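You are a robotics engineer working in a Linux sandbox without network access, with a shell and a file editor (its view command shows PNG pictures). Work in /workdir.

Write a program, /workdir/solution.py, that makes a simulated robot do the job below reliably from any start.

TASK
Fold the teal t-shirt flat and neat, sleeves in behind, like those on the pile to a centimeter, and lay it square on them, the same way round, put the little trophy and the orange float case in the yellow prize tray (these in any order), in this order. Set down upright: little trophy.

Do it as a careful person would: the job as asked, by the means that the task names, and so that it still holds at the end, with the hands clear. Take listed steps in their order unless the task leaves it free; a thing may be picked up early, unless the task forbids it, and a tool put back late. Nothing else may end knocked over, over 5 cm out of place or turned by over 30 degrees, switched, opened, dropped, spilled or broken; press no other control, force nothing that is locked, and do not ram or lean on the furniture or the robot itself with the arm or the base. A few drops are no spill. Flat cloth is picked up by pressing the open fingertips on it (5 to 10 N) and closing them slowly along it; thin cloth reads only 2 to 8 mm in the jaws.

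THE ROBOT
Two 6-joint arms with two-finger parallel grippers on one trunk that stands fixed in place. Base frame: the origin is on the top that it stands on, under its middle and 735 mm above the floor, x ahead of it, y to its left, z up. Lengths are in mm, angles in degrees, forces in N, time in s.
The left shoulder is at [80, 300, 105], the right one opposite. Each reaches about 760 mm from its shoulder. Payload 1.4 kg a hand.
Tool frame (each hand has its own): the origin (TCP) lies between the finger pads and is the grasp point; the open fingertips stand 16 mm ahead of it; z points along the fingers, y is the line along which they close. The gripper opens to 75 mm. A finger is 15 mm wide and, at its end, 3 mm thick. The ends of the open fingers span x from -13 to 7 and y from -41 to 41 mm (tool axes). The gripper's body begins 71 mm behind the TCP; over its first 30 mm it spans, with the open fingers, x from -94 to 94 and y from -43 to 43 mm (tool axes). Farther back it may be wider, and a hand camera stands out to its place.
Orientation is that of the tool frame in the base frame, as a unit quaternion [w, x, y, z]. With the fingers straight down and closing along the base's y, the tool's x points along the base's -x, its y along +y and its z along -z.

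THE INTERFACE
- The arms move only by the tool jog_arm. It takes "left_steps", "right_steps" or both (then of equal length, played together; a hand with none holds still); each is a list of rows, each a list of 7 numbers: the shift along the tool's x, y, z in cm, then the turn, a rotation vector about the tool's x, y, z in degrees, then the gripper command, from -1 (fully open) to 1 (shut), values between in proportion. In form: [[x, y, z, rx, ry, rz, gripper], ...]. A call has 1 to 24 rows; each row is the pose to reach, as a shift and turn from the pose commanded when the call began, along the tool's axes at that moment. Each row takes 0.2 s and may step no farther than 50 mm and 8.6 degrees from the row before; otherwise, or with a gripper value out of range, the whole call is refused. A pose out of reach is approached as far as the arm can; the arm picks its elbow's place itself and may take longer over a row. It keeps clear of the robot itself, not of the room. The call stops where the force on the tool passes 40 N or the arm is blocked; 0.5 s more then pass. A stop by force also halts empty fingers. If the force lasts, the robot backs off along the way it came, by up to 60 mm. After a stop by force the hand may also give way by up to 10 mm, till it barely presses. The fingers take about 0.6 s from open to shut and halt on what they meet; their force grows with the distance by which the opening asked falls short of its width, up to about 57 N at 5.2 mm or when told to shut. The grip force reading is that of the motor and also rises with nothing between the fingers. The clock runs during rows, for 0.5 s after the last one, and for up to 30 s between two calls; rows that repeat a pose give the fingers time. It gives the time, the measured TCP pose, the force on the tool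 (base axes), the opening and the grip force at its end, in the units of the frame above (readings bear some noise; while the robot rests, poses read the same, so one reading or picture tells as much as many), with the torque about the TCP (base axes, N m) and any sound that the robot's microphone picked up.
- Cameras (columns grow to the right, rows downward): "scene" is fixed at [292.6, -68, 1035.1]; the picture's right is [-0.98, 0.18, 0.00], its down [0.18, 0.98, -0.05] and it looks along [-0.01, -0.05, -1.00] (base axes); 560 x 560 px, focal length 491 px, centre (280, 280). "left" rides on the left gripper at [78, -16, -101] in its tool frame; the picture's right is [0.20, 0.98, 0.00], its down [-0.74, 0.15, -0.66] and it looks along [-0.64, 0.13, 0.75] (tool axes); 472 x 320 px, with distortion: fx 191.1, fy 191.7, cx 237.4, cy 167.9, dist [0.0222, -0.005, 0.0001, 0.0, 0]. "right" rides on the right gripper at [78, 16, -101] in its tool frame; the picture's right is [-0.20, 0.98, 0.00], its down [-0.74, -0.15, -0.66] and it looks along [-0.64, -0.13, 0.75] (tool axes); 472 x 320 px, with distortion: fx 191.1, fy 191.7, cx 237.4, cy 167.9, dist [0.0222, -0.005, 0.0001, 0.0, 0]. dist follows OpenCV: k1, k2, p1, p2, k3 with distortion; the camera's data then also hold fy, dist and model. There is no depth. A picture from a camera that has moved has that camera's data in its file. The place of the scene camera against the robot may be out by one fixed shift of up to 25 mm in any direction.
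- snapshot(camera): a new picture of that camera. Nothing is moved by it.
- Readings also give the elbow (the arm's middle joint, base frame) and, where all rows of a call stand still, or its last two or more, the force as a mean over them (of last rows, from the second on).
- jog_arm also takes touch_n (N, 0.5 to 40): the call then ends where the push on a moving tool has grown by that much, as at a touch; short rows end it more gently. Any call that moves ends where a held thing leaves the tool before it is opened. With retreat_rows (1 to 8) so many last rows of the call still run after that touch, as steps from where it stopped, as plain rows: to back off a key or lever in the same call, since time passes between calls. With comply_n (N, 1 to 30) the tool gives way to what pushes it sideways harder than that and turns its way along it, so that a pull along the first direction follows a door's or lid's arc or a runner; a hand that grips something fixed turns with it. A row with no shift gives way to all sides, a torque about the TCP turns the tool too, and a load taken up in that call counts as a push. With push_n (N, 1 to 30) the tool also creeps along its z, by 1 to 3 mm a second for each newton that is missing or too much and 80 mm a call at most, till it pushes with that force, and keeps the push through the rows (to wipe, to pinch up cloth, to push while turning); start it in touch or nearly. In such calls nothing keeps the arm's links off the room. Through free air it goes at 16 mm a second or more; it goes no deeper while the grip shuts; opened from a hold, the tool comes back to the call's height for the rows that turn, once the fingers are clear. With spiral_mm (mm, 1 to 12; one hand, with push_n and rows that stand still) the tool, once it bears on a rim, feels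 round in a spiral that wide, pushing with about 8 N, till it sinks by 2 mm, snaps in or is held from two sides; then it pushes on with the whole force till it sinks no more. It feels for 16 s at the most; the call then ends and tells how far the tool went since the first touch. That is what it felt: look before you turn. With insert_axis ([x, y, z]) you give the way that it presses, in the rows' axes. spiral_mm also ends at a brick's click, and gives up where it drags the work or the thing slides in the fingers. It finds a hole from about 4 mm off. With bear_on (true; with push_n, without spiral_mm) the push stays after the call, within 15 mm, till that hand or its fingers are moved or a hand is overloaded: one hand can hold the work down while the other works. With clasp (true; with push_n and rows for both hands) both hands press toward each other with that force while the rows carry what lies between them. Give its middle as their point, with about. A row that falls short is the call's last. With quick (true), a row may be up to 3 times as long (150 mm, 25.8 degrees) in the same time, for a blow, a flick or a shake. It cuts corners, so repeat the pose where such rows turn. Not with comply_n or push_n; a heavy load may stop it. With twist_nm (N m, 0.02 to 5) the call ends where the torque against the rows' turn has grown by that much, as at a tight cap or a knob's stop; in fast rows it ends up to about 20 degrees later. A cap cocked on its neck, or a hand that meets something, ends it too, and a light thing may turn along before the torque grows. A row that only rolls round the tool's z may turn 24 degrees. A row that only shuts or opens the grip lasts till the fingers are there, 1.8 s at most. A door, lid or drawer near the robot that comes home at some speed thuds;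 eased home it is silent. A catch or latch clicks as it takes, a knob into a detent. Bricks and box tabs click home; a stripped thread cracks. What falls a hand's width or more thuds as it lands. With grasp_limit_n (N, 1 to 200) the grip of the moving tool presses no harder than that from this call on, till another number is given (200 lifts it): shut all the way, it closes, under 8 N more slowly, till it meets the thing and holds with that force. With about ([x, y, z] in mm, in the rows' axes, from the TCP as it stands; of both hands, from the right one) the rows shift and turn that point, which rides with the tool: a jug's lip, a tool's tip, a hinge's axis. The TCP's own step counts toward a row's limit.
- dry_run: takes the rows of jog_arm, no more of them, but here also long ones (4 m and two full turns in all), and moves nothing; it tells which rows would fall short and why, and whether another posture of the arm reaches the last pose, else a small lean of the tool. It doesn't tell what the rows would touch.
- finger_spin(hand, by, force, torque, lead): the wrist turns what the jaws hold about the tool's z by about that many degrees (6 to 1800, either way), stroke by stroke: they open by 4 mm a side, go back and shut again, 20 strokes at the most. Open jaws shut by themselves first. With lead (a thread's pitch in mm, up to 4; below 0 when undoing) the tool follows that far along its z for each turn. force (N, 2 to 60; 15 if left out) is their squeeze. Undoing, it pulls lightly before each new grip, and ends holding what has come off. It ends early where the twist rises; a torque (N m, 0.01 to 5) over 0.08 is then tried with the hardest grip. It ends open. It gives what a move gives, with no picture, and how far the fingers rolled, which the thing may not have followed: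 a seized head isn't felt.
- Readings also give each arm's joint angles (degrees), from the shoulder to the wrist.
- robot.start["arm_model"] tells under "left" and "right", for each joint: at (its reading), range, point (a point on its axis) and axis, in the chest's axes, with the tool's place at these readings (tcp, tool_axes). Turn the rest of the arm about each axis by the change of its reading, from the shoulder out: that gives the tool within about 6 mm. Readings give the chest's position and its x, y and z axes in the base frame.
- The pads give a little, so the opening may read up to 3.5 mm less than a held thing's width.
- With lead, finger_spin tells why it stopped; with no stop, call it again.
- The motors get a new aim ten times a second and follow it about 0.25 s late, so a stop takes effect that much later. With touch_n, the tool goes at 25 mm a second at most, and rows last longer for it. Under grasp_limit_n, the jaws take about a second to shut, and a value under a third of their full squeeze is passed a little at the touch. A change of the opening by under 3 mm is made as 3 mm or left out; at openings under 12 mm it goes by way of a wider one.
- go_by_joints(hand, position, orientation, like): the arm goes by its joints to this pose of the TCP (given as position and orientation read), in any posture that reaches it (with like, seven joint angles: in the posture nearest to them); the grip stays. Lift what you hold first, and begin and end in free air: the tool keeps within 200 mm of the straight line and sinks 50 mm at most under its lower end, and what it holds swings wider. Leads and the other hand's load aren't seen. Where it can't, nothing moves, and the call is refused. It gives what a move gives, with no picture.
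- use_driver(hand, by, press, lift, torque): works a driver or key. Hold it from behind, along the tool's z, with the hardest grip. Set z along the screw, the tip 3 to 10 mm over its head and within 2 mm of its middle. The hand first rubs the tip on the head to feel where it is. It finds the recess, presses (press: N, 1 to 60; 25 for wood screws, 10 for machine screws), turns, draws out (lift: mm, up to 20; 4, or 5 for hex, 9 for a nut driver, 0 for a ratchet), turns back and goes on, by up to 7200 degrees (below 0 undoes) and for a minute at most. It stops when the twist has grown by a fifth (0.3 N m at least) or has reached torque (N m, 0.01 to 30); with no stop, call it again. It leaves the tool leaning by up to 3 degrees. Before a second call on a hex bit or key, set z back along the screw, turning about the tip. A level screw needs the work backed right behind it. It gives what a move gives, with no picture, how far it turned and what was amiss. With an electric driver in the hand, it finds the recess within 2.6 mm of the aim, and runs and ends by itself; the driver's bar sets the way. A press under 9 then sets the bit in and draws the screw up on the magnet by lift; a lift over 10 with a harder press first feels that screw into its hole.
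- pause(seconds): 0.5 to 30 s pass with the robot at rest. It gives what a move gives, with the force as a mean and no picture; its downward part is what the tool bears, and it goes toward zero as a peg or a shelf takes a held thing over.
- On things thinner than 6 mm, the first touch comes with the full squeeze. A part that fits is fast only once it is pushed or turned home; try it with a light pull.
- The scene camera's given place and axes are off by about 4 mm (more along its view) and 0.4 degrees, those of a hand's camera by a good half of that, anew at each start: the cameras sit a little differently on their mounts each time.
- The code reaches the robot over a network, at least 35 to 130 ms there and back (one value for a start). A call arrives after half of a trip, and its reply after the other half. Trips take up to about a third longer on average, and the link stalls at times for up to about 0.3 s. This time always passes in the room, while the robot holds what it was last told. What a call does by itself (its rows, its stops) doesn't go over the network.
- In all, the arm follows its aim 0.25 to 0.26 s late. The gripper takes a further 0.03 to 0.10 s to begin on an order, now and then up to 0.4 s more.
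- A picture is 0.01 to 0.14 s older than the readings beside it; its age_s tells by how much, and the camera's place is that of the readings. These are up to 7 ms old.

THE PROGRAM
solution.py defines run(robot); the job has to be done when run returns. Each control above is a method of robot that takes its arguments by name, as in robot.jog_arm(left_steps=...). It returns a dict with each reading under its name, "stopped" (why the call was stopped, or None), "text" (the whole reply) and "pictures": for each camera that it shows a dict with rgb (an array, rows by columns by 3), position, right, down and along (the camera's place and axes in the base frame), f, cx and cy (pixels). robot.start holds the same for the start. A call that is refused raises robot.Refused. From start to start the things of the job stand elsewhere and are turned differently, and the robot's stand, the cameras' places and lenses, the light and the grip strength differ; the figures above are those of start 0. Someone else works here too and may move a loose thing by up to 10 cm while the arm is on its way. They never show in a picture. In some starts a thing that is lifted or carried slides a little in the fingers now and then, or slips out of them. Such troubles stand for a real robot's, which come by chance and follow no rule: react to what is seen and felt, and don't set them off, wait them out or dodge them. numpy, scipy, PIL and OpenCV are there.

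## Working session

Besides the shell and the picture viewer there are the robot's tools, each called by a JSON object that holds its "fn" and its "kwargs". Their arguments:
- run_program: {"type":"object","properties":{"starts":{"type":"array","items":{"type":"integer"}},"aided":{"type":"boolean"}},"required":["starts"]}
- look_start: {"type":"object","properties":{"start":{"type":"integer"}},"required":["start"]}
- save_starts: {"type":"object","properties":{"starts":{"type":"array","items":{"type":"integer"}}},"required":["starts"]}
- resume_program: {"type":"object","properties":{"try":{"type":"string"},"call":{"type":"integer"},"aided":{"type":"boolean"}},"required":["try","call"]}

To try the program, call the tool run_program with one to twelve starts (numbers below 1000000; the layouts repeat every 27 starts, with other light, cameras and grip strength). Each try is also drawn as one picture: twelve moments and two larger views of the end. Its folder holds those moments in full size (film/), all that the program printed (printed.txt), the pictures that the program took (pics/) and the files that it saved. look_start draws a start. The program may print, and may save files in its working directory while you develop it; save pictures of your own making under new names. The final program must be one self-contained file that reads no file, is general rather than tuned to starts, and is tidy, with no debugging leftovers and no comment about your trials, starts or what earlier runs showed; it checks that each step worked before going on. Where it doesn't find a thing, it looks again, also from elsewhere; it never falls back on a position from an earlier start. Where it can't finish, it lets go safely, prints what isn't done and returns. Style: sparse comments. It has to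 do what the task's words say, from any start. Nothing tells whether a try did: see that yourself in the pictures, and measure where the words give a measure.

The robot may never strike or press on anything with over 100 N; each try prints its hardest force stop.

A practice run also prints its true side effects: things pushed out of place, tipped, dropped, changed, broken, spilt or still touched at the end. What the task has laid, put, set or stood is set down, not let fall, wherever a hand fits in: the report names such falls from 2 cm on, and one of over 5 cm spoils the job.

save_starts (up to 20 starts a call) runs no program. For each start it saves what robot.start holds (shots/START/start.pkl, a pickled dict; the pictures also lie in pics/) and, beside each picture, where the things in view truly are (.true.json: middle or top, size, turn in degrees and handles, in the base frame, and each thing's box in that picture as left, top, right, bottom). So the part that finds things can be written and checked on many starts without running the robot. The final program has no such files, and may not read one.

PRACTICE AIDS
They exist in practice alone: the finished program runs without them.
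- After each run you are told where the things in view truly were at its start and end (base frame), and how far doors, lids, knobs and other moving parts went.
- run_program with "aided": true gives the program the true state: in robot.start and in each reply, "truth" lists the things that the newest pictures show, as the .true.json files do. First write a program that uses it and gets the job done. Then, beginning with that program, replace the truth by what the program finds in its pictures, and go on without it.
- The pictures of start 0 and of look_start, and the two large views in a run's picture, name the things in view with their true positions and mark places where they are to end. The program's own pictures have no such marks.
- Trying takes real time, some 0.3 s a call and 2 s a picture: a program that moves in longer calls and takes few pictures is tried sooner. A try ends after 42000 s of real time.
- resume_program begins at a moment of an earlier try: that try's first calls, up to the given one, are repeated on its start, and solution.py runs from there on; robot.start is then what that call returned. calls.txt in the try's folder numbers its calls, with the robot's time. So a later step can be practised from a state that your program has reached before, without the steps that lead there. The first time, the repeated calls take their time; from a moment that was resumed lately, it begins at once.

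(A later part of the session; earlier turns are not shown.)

```bash
cd /workdir; sed -n 1415,1666p solution.py
```

```text
# High enough to clear the tray's rim even after a slide in the fingers, and no higher.
CARRY_Z = {TROPHY: 46.0, CASE: 60.0}


def hand_points(tip, R, gap):
    """Points along the edges of both fingers, and under the camera."""
    edges = np.linspace(FINGER[:4] * [0.8, 0.6, 1] - [0, 0, 3], FINGER[4:], 8).reshape(-1, 3) + [0, gap / 2, 0]
    camera = [(x, y, -82) for x in (55, 75, 95) for y in (-30, 0, 30)]
    return (np.vstack([edges, edges * [1, -1, 1], camera]) - TIP) @ R.T + tip


def way_around(a, b, obstacle, room=70):
    """The places from a to b, by a detour where the straight line comes too near the obstacle."""
    def nearest(places):
        line = np.vstack([np.linspace(p, q, 30) for p, q in zip([a] + places, places)])
        return np.linalg.norm(line - obstacle, axis=1).min()

    ways = [[b]] + [[obstacle + r * unit(deg), b] for r in (85, 110, 140) for deg in range(0, 360, 20)]
    room = min(room, *(np.linalg.norm(p - obstacle) - 2 for p in (a, b)))
    return min(ways, key=lambda way: 20 * max(0, room - nearest(way)) + np.linalg.norm(np.diff([a] + way, axis=0), axis=1).sum())


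def choose_grasp(arm, name, pose, others):
    """The axes and the width for gripping a small thing low down, leaning as little as may be."""
    tip, options = with_z(pose, 2), []
    outward = bearing(tip[:2] - arm.base)
    for quarter in range(4):
        heading, width = pose[2] + 90 * quarter, SIZES[name][1 - quarter % 2]
        for lean in range(0, 51, 3) if abs(wrapped(heading - outward)) < 100 else []:
            R = tool_axes(heading, lean)
            if arm.reaches(tip + (CARRY_Z[name] + 6) * Z, R) and not arm.cramped(tip, R):
                room = clearance(hand_points(tip, R, width + 24), others)
                options.append((lean + 0.4 * width + 0.1 * abs(wrapped(heading - outward)) + 5 * max(0, 10 - room), R, width))
                break
    if not options:
        raise Trouble(f'the {name} is out of reach')
    return min(options, key=lambda option: option[0])[1:]


def look_closely(bot, arm, name, near, floor=0.0):
    view = bot.look(arm)
    pose, fit = locate([view], name, near, 110, floor)
    if fit < LEAST_FIT[name]:
        raise Trouble(f'the {name} is not where it was')
    return pose


def pick(bot, arm, name, pose, others):
    """Grips a small thing low down and lifts it; tells where the fingers were and how wide it is."""
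    for _ in range(5):
        R, width = choose_grasp(arm, name, pose, others)
        gap = min(75, width + 30)
        if np.linalg.norm(arm.aim.tip[:2] - pose[:2]) > 1 and arm.aim.tip[2] < 80:
            bot.move({arm: [arm.aim.but(tip=with_z(arm.aim.tip, 85))]})
        bot.travel(arm, with_z(pose, 85), R)
        bot.move({arm: [arm.aim.but(gap=gap)] * 2})
        seen = look_closely(bot, arm, name, pose)
        moved, pose = np.linalg.norm(seen[:2] - pose[:2]), seen
        if moved > 15:
            continue
        R, width = choose_grasp(arm, name, pose, others)
        gap = min(75, width + 30)
        for z in (64, 36):
            bot.move({arm: [Aim(with_z(pose, z), R, gap, 0)]})
            bot.trim([arm])
        seen = look_closely(bot, arm, name, pose)
        moved, pose = np.linalg.norm(seen[:2] - pose[:2]), seen
        if moved < 8:
            break
    else:
        raise Trouble(f'the {name} did not stay in its place')
    bot.move({arm: [Aim(with_z(pose, 18), R, gap, 0)]})
    bot.trim([arm])
    bot.move({arm: [Aim(with_z(pose, 5), R, gap, 0), Aim(with_z(pose, 2), R, gap, 1.5)]})
    grip = Aim(with_z(pose, bot.where(arm)[0][2] + 1), R, gap, 0)
    bot.move({arm: [grip]})
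    for _ in range(4):
        before = bot.opening(arm)
        bot.move({arm: [grip.but(gap=0)] * 4}, grasp_limit_n=20)
        if before - bot.opening(arm) < 1:
            break
    grip = grip.but(tip=with_z(pose, bot.where(arm)[0][2]), gap=0)
    if not width - 4.5 < bot.opening(arm) < width + 3:
        raise Trouble(f'the {name} was not gripped squarely')
    bot.move({arm: [grip.shifted(10 * Z), grip.shifted(CARRY_Z[name] * Z)]}, step=15)
    return grip, width


def carry_way(arm, goal, avoid):
    """The aims that take a held thing level to the goal, done turning before the hand comes near its own foot."""
    start = arm.aim
    corners = [start.tip[:2]] + ([goal.tip[:2]] if avoid is None else way_around(start.tip[:2], goal.tip[:2], avoid[:2]))
    line = np.vstack([np.linspace(a, b, int(np.linalg.norm(b - a) / 22) + 2)[1:] for a, b in zip(corners, corners[1:])])
    turned = next((k for k, xy in enumerate(line, 1) if k > 1 and arm.distance(xy) < 260), len(line))
    turned = max(1, min(turned, len(line) - 2))
    return [start.toward(goal, min(1, k / turned)).but(tip=with_z(xy, goal.tip[2])) for k, xy in enumerate(line, 1)]


def slots(arm, name, grip, width, tray, others):
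    """The places in the tray for a held thing, with the hand's axes there, the roomiest first."""
    inside = np.array(SIZES[TRAY][:2]) / 2 - 4
    length = sum(SIZES[name][:2]) - width
    body = np.array([(a * length, b * width, 5) for a in np.linspace(-0.5, 0.5, 7) for b in np.linspace(-0.5, 0.5, 7)])
    shape = np.vstack([body @ rot(Z, bearing(grip.R[:2, 1]) + 90).T, hand_points(grip.tip[2] * Z, grip.R, width + 10)]) + TRAY_FLOOR * Z
    first = all(clearance(pose[None, :2], [(tray, SIZES[TRAY])]) > 0 for pose, _ in others)
    options = []
    for angle in tray[2] - bearing(grip.R[:2, 1]) + np.arange(0, 360, 15):
        for slot in with_z(placed(tray, [(u, v) for u in (-18, 0, 18) for v in range(-36, 37, 6)]), 0):
            points = shape @ rot(Z, angle).T + slot
            room = min((inside - np.abs(local(tray, points[points[:, 2] < 31]))).min(), clearance(points, others))
            off = abs(wrapped(bearing(grip.R[:2, 1]) + angle - 90 - bearing(slot[:2] - arm.base)))
            along = local(tray, points[:len(body)])[:, 1]
            spare = max(along.min(), -along.max())
            if room > 2 and off < 118 and (spare > -10 or not first):
                merit = min(room, 9) + 0.2 * spare + 0.01 * arm.distance(slot) * (name == TROPHY) if first else min(room, 14)
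                options.append((0.02 * off - merit, slot, rot(Z, angle) @ grip.R))
    return [option[1:] for option in sorted(options, key=lambda option: option[0])]


def choose_slot(bot, arm, options, grip, height, avoid):
    """The first of the places that the arm can get to; None if this grip allows none."""
    for slot, R in options[:120]:
        if not arm.cramped(slot, R) and all(arm.reaches(slot + z * Z, R) for z in (5, height + 6)):
            goal = Aim(slot + (grip.tip[2] + height) * Z, R, 0, 0)
            inward = with_z(arm.base - slot[:2], 0) / arm.distance(slot)
            if bot.can_follow(arm, carry_way(arm, goal, avoid) + [goal.shifted(8 * inward - height * Z)]):
                return slot, R
    return None


def nearer_place(arm, grip, height, others):
    """A free place on the table from which a thing can be gripped upright, and the hand's axes there."""
    places = [np.array([x, y, 0.0]) for x in range(340, 481, 20) for y in range(-380, -100, 20)]
    for place in sorted(places, key=lambda p: 3 * max(0, 90 - clearance(p[None, :2], others)) + abs(arm.distance(p) - 400)):
        R = rot(Z, bearing(place[:2] - arm.base) - bearing(grip.tip[:2] - arm.base)) @ grip.R
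        if all(arm.reaches(place + z * Z, R) for z in (2, height + 6)):
            return place, R
    return with_z(grip.tip, 0), grip.R


def lower(bot, arm, goal, level):
    """Lowers the held thing till it stands; False, with the thing raised again, if it stands too high."""
    for z in (level + 36, level + 24, level + 16, level + 8, level - 1):
        if z > level + 20:
            bot.trim([arm])
        bot.move({arm: [goal.but(tip=with_z(goal.tip, z), press=2 * (z < level))]}, step=8)
        if bot.where(arm)[0][2] > z + 4.5:
            break
    if bot.where(arm)[0][2] < level + 19:
        return True
    bot.move({arm: [goal]})
    return False


def leave(bot, arm, width):
    rest = arm.aim.but(tip=with_z(arm.aim.tip, bot.where(arm)[0][2] + 1), press=0)
    bot.move({arm: [rest, rest.but(gap=width + 8), rest.but(gap=width + 8)]})
    bot.move({arm: [rest.shifted(z * Z, gap=width + wider) for z, wider in ((6, 10), (14, 16), (40, 16), (85, 16))]}, step=25)
    bot.park(arm)


def moved_tray(views, tray):
    """The tray's new pose if the pictures clearly show that it has been moved, else None."""
    seen, fit = locate(views, TRAY, tray, 110)
    before = fit_score([(view, colour_votes(view, tray)) for view in views], SHAPES[TRAY], tray, 0.0, halo=1.0)
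    if fit > max(LEAST_FIT[TRAY], before + 0.14) and np.linalg.norm(seen[:2] - tray[:2]) > 8:
        return np.r_[seen[:2], tray[2] + wrapped(seen[2] - tray[2], 180)]
    return None


def put_in_tray(bot, name, found):
    arm, tray, height = bot.right, found[TRAY], CARRY_Z[name]
    others = {other: (found[other], SIZES[other]) for other in found if other not in (name, TRAY)}
    avoid = found.get(TROPHY) if name == CASE else None
    grip, width = pick(bot, arm, name, found[name], [*others.values(), (tray, SIZES[TRAY])])
    for attempt in range(5):
        slot = choose_slot(bot, arm, slots(arm, name, grip, width, tray, others.values()), grip, height, avoid) if attempt < 4 else None
        place, R = slot or nearer_place(arm, grip, height, [*others.values(), (tray, SIZES[TRAY])])
        goal = Aim(with_z(place, grip.tip[2] + height), R, 0, 0)
        way, views = carry_way(arm, goal, avoid), []
        # The held thing hides the tray's far rim at the end of the way, but not shortly before.
        for part in filter(None, (way[:-3], way[-3:])):
            bot.move({arm: part})
            views.append(bot.look(arm))
        if abs(bot.opening(arm) - width) > 6:
            raise Slip(f'the {name} slipped out of the fingers')
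        seen = moved_tray(views + [bot.scene()], tray) if slot else None
        if seen is None and lower(bot, arm, goal, grip.tip[2] + TRAY_FLOOR * bool(slot)):
            return leave(bot, arm, width)
        if seen is not None:
            for other, (pose, size) in others.items():
                if clearance(pose[None, :2], [(tray, SIZES[TRAY])]) < 0:
                    others[other] = np.r_[placed(seen, local(tray, pose)), pose[2] + seen[2] - tray[2]], size
            tray = seen
    raise Trouble(f'no place was found for the {name}')


def fill_tray(bot):
    handled, closely = [], False
    for attempt in range(8):
        found, inside = survey(bot, handled, closely)
        left = [name for name in (TROPHY, CASE) if name not in inside]
        ready = [name for name in left if name in found and TRAY in found]
        if attempt == 7 or not ready:
            break
        name = min(ready, key=lambda name: (handled.count(name) // 3, bot.right.distance(found[name])))
        handled.append(name)
        try:
            put_in_tray(bot, name, found)
        except Trouble as trouble:
            withdraw(bot, 60)
            closely = True
    if left:
        raise Trouble('not seen standing in the tray: ' + ', '.join(left))


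def withdraw(bot, gap):
    """Sets down what the hands hold, opens them and takes them away."""
    for arm in bot.arms:
        bot.adopt(arm, arm.aim.gap)
        if arm.aim.gap == 0 and bot.opening(arm) > 0.8:
            with suppress(Trouble, bot.robot.Refused):
                while arm.aim.tip[2] > 9 and bot.where(arm)[0][2] < arm.aim.tip[2] + 9:
                    bot.move({arm: [arm.aim.shifted(-6 * Z)]})
    for arm in bot.arms:
        for _ in range(2):
            with suppress(Trouble, bot.robot.Refused):
                bot.adopt(arm, arm.aim.gap)
                if arm.aim.tip[2] < 190:
                    wide = max(min(gap, bot.opening(arm) + 25), bot.opening(arm))
                    bot.move({arm: [arm.aim.shifted(z * Z, gap=wide) for z in (1, 2, 3, max(10, 95 - arm.aim.tip[2]))]})
                bot.park(arm)
                break


def do_shirt(bot):
    pose = calibrate(bot)
    pile = find_pile(bot, pose)
    pole = [(np.array([0, 0, deg]), (92, 38, 999)) for deg in range(0, 180, 45)]
    things = [(at, SIZES[name]) for name, at in survey(bot)[0].items()] + pole + [(pile, PILE_SIZE + [6, 16, 0])]
    shirt = Shirt(pose)
    stack(bot, shirt, fold(bot, shirt, things), pile, things)


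def run(robot):
    bot = Bot(robot)
    for job, step in (('the t-shirt', do_shirt), ('the prize tray', fill_tray)):
        try:
            step(bot)
        except (Trouble, robot.Refused, ArithmeticError, LookupError, ValueError, cv2.error) as trouble:
            print(f'Not done, {job}: {trouble}')
            withdraw(bot, 30)
```

```bash
cd /workdir; python - <<'E'
import glob,os,re,itertools
for d in sorted(glob.glob('runs/069_*')):
    pics={}
    for f in os.listdir(d+'/pics'):
        if f.endswith('.png'):
            n,c=f[:-4].split('_'); pics.setdefault(int(n),[]).append(c[0].upper())
    s=[]
    for l in open(d+'/calls.txt'):
        p=l.split(); n=int(p[0]); k=p[3]
        s.append({'go_by_joints':'g','jog_arm':'j','dry_run':'d'}.get(k) or (''.join(pics.get(n,['?'])) if k=='snapshot' else k))
    out=''.join((k+str(n) if (n:=len(list(g)))>1 else k) for k,g in itertools.groupby(s))
    out=re.sub(r'(g2?[LR]){2,}',lambda m:'[look]',out)
    print(d[-4:],out,'\n')
E
```

```text
1012 g2S[look]g?g?g?g?g?g?[look]g2?g?g?g?g?g?[look]g?g?g?g?[look]g2j5g2?g2j10?j?j?j?j?j?g2Sg2j5g2Rg2j5?j?j?j?jSj?g2?g2j7S?g3j4g?g?g?g?g2j5g?g?g?gSg2?g?g?g2j4g?gS[look]g2j8?g2j?g?gSgLgj?gjg2?g?g?g?g2j?g2j?j2?j6dj?jR?j7g2Rg?gRg?g2j?g2j?j2Rj6dj?j?2j7g2?gRg?gRg2j?g 

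1013 g2S[look]g?g?g?g?g?g?gLg2?g?g?g?g?g?g?[look]g?g?g?[look]g2j5g2?g2j6?j?j?j?j?j?g2?g2j5g2?g2j5?j?j?j?jSj?g2?g2j7S?g3j4g?gj5g?gLg?g?g2j4gSg?g?g?g2j4g?g?g?g?g2j8?g2j?g?gSgLgj?j2?j6dj?jL?j7g?gj?g2jRj2?j7?j7g?gj?g2j?j2?j6d2j?j?2j7g?gj?g 

1014 g2S[look]g?g?g?g?g?g?[look]g2?g?g?g?g?g?g?[look]g?g?g?[look]g?g?g3j5g2?g2j10?j?j?j?j?j?j?g2?g2j5g2?g2j5?j?j?j?j?j?j?g2?g2j7?Sg3j4g?g?g?g?g2j5g?g?g?gSg2j4g?g?g?g?g2j8?g2j?g?g?g?g?g?g?g?g2j?j2?j6djLj?Sj7g?gjRg2?g?g?g?g2jRg2j?j2?j6dj?jR?j7gRgj?g 

1015 g2S[look]g?g?g?g?g?[look]g2?g?g?g?g?[look]g?g?g?g?g?g?g?gLg2j5g2?g2j5?jSj?j?j?j?jSg2?g2j5g2?g2j5?j?j?j?j?j?g2?g2j7?Sg3j4g?gj5g?gRg?g?g2j4g?g?g?g?g2j4gLg?g?g?g2j8?g2j?g?g?g?gjLj2?j6dj?j?2j7gSgjRg2j?j2?j6djSj?2j7gRgj?g 

1016 g2S[look]g?g?g?g?g?[look]g2?g?g?g?g?[look]g?g?g?g?g?g?g?gLg2j5g2?g2j11?j?j?j?j?j?jSg2?g2j6g2?g2j5?j?j?j?j?j?g2?g2j7?Sg3j4g?gj5gLg?g?g?g2j4g?g?g?gSg2j4g?g?g?g?g2j8?g2j?g?g?g?gj?j2?j6dj?j?Lj7g?gj?g2j?j2?j6dj?j?2j6g?gjRg 

1017 g2S[look]g?g?g?g?g?g?[look]g2?g?g?g?g?g?g?[look]g?g?g?g?[look]g2j5g2?g2j10?j?j?j?j?j?g2Sg2j5g2?g2j5?j?j?jSj?j?j?g2Sg2j7S?g3j4g?gj5gRg?g?g?g2j4g?g?g?g?g2j4g?g?g?gSg2j8?g2jS[look]gj?j2?j6dj?jL?j7g?gj?g2j?j2?j6dj?j?2j7gRgjRg 

1018 g2S[look]g?g?g?g?[look]g2?g?g?g?g?[look]g?g?g?g?g?g?[look]g2j5g2?g2j5?jSj?j?j?j?g2?g2j5g2?g2j5?j?j?j?j?j?j?j?j?j?j?g2Sg2j7S?g3j4g?gj5g?gRg?g?g2j4g?g?g?g?g2j8?g2j?g?g?g?gj?j2?j8gjg2?g?g?g?g2j?g2j?j2?j6dj?j?Rj7g2?g?gRg?g2j?g2jRj2Sj6dj?j?Rj7g2?g?g?gRg2j?g 

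1019 g2S[look]g?g?g?g?g?g?gLg2?gRg?g?g?g?g?g?[look]g?g?g?[look]g2j5g2?g2j5?jSj?j?j?j?j?g2Sg2j5g2?g2j11Sj?j?j?j?j?g2?g2j7S?g3j4g?gj5g?gRg?g?g2j4g?g?g?g?g2j8?g2j?gS[look]gj?j2?j6djLj?2j7g?gj?g2j?j2?j6dj?j?2j7g?gjRg 

1020 g2S[look]g?g?g?g?g?[look]g2?g?g?g?g?g?g?[look]g?g?[look]g2j5g2?g2j10?j?j?j?j?j?g2?g2j5g2?g2j5?j?j?j?j?j?g2?g2j7?Sg3j4g?gj5g?gRg?g?g2j4g?g?g?g?g2j4g?g?g?g?g2j8?g2j?gS[look]gj?j2?j6djLj?2j7g?gj?g2j?j2?j6dj?j?2j7g?gjRg 

1021 g2S[look]g?g?g?g?g?g?[look]g2?g?g?g?g?[look]g?g?g?g?g?g?[look]g?g?g3j5g2?g2j5?j?j?j?j?j?j?g2Sg2j5g2Rg2j5?j?j?j?jSj?j?g2?g2j7S?g3j4g?gj5g?gRg?g?g2j4g?g?g?g?g2j8?g2j?g?g?g?g?g?g?g?g2j?j2?j6djSjR?j7gRgj?g2j?j2?j6dj?j?2j7g?gj?g 

1022 g2S[look]g?g?g?g?g?g?[look]g2?g?g?g?g?g?g?[look]g?g?g?g?[look]g?g?g3j5g2?g2j5?j?j?j?j?j?g2Sg2j5g2Rg2j10?j?j?j?j?j?j?g2?g2j7?Sg3j4g?gj5g?gRg?g?g2j4g?g?g?g?g2j8?g2j?gS[look]g?g?g?g2j?j2Lj6djLjS?j7g?gjRg2j?j2?j6djSj?2j7gRgj?g 

1023 g2S[look]g?g?g?g?g?[look]g2?g?g?g?g?[look]g?g?g?g?g?g?[look]g2j5g2?g2j5?jSj?j?j?j?jSjg?g2j5g2?g2j5?j?j?j?j?j?g2?gj?gSgSg3j7?Sg3j4g?g?g?g?g2j5g?g?g?g?g2?g?g?g2j4g?g?gSgLg2j8?g2j?g?g?g?gjLj2?j6dj?j?Lj7gLgj?g2j?j2?j6dj?jS?j7g?gj?g 
```

```bash
cd /workdir; d=runs/069_start1018; awk '$1>=215 && $1<=270' $d/calls.txt | paste -sd'|' | fold -w 200; ls $d/pics/*.png | xargs -n1 basename | paste -sd' ' | fold -w 200; ls $d/film
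```

```text
215 251.3 s jog_arm|216 252.9 s go_by_joints|217 254.5 s go_by_joints|218 254.6 s snapshot|219 256.0 s go_by_joints|220 256.1 s snapshot|221 257.2 s go_by_joints|222 257.3 s snapshot|223 258.4 s go_by
_joints|224 258.6 s snapshot|225 259.7 s go_by_joints|226 261.5 s go_by_joints|227 262.7 s jog_arm|228 262.8 s snapshot|229 264.2 s go_by_joints|230 268.2 s go_by_joints|231 269.4 s jog_arm|232 269.6 
s snapshot|233 270.5 s jog_arm|234 271.3 s jog_arm|235 271.4 s snapshot|236 272.3 s jog_arm|237 273.3 s jog_arm|238 274.1 s jog_arm|239 277.6 s jog_arm|240 279.0 s jog_arm|241 280.4 s jog_arm|242 280.
7 s dry_run|243 281.9 s jog_arm|244 282.0 s snapshot|245 283.3 s jog_arm|246 283.4 s snapshot|247 283.5 s snapshot|248 284.6 s jog_arm|249 285.6 s jog_arm|250 286.4 s jog_arm|251 287.4 s jog_arm|252 2
88.5 s jog_arm|253 289.7 s jog_arm|254 291.5 s jog_arm|255 292.9 s go_by_joints|256 294.6 s go_by_joints|257 294.7 s snapshot|258 296.1 s go_by_joints|259 296.1 s snapshot|260 297.2 s go_by_joints|261
 297.3 s snapshot|262 298.5 s go_by_joints|263 298.6 s snapshot|264 299.7 s go_by_joints|265 301.6 s go_by_joints|266 303.7 s jog_arm|267 303.8 s snapshot|268 305.2 s go_by_joints|269 308.2 s go_by_jo
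ints|270 309.6 s jog_arm
000_left.png 000_right.png 000_scene.png 003_scene.png 005_left.png 007_left.png 009_left.png 012_left.png 014_left.png 016_left.png 019_left.png 021_left.png 023_left.png 025_left.png 029_right.png 0
31_right.png 033_right.png 036_right.png 038_right.png 040_right.png 042_right.png 045_right.png 047_right.png 049_right.png 051_scene.png 053_left.png 056_left.png 058_left.png 060_left.png 062_left.
png 065_scene.png 078_scene.png 088_scene.png 090_scene.png 092_scene.png 094_scene.png 096_scene.png 098_left.png 102_scene.png 114_scene.png 124_scene.png 126_scene.png 128_scene.png 130_scene.png 1
32_scene.png 134_scene.png 136_scene.png 138_scene.png 140_scene.png 142_scene.png 144_right.png 147_scene.png 159_left.png 160_right.png 170_scene.png 179_scene.png 181_left.png 183_left.png 185_left
.png 194_scene.png 196_left.png 198_left.png 200_left.png 213_left.png 217_left.png 219_left.png 221_left.png 223_scene.png 226_right.png 229_right.png 243_right.png 245_right.png 247_right.png 250_ri
ght.png 254_right.png 258_right.png 261_right.png 271_right.png 273_right.png 274_scene.png 284_right.png 286_right.png 288_right.png 291_right.png 295_right.png 299_right.png 302_right.png 312_right.
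png 314_right.png 315_scene.png 325_right.png 327_right.png 329_right.png 331_right.png 336_right.png
00_0s.png
01_29s.png
02_57s.png
03_78s.png
04_102s.png
05_118s.png
06_131s.png
07_180s.png
08_223s.png
09_272s.png
10_315s.png
11_348s.png
```

View /workdir/runs/069_start1018/film.png

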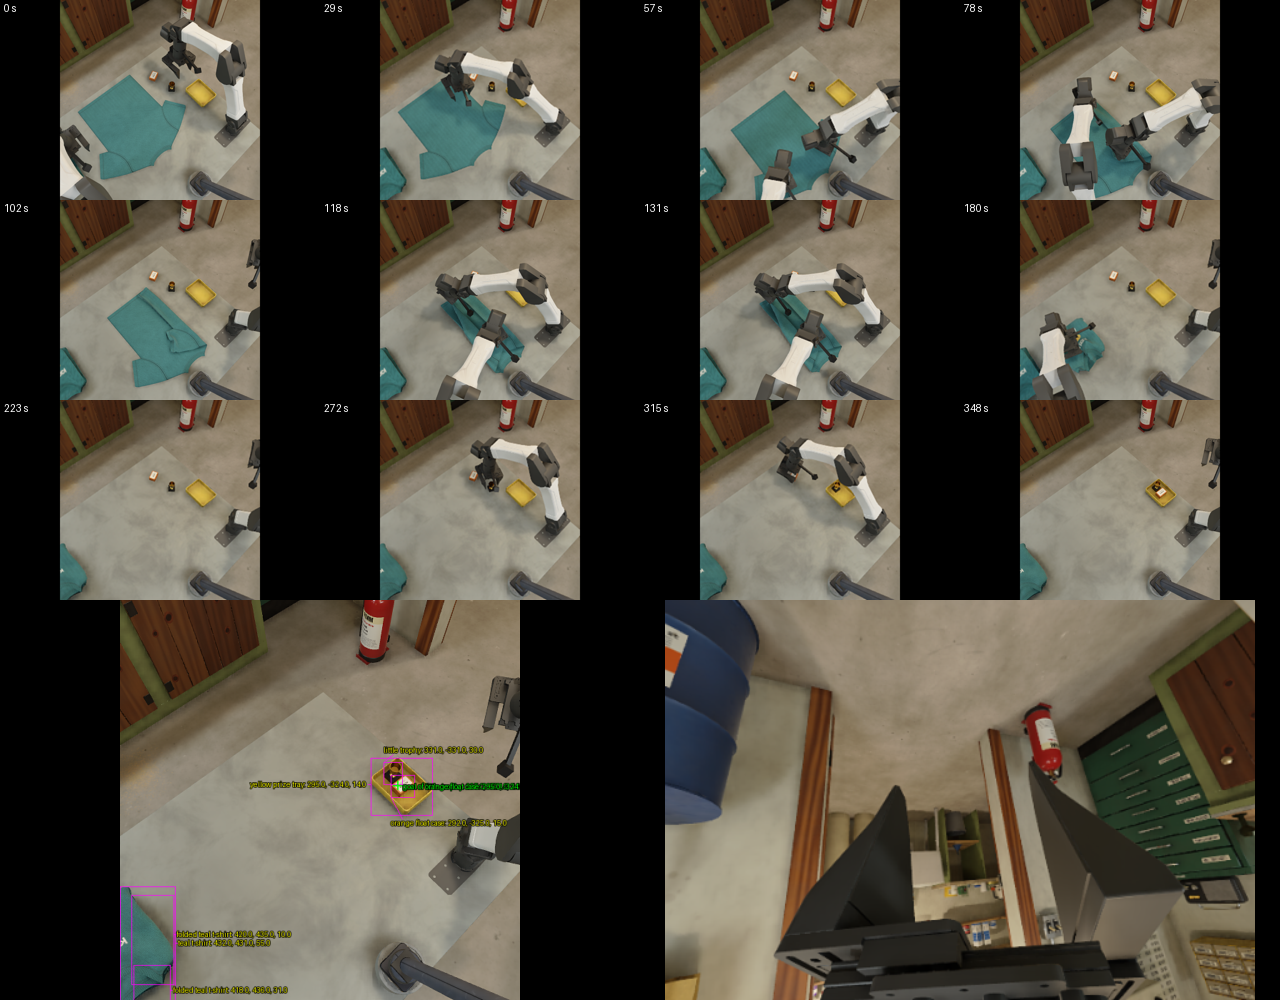

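```bash
cd /workdir; d=runs/069_start1018; awk '$1>=196 && $1<=218' $d/calls.txt | paste -sd'|' | fold -w 200; python - <<'E'
import cv2,numpy as np
d='/workdir/runs/069_start1018/pics/'
ims=[]
for n in (226,229,243,245,254,261):
    im=cv2.imread(f'{d}{n}_right.png'); im=cv2.resize(im,(472,320)); cv2.putText(im,str(n),(5,20),0,.7,(0,255,255),2); ims.append(im)
cv2.imwrite('/workdir/dev/grip1018.png',np.vstack([np.hstack(ims[:3]),np.hstack(ims[3:])]))
E
```

```text
196 230.2 s go_by_joints|197 230.3 s snapshot|198 231.7 s go_by_joints|199 231.8 s snapshot|200 233.9 s go_by_joints|201 235.1 s jog_arm|202 235.2 s snapshot|203 236.1 s jog_arm|204 236.9 s jog_arm|20
5 237.0 s snapshot|206 238.0 s jog_arm|207 239.0 s jog_arm|208 239.8 s jog_arm|209 243.5 s jog_arm|210 244.9 s jog_arm|211 246.5 s jog_arm|212 247.3 s jog_arm|213 248.1 s jog_arm|214 248.9 s go_by_joi
nts|215 251.3 s jog_arm|216 252.9 s go_by_joints|217 254.5 s go_by_joints|218 254.6 s snapshot
```

View /workdir/dev/grip1018.png

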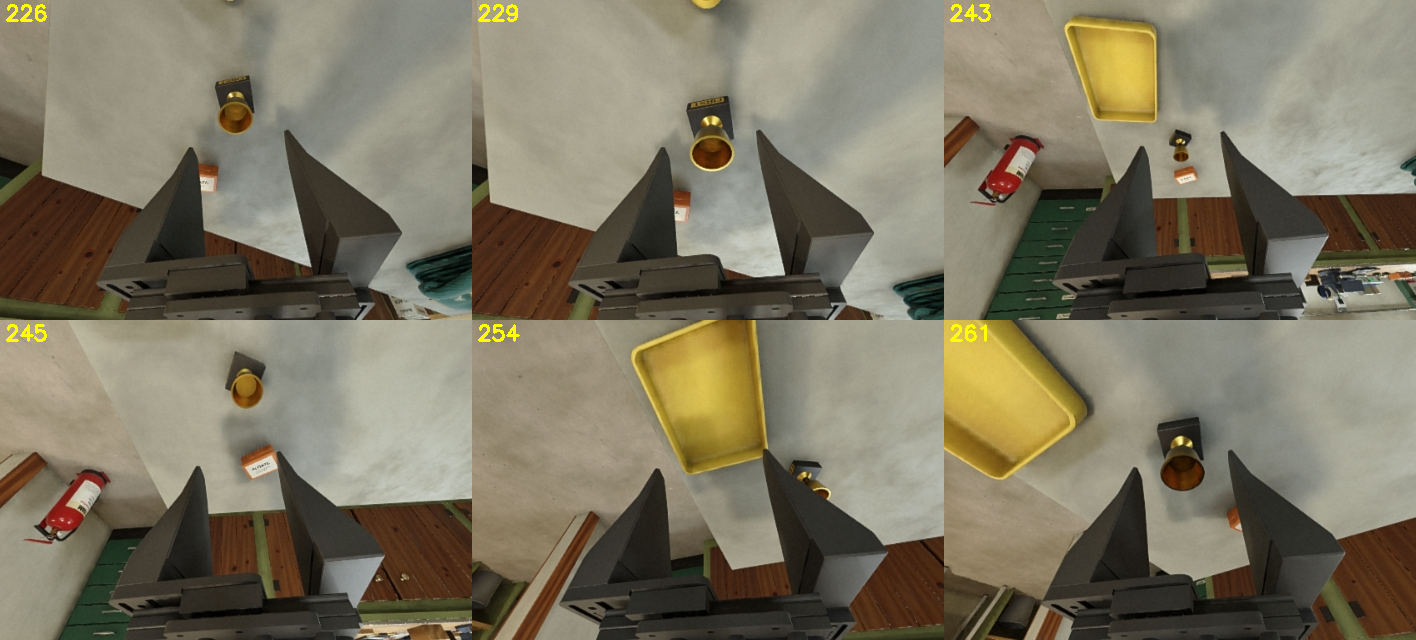

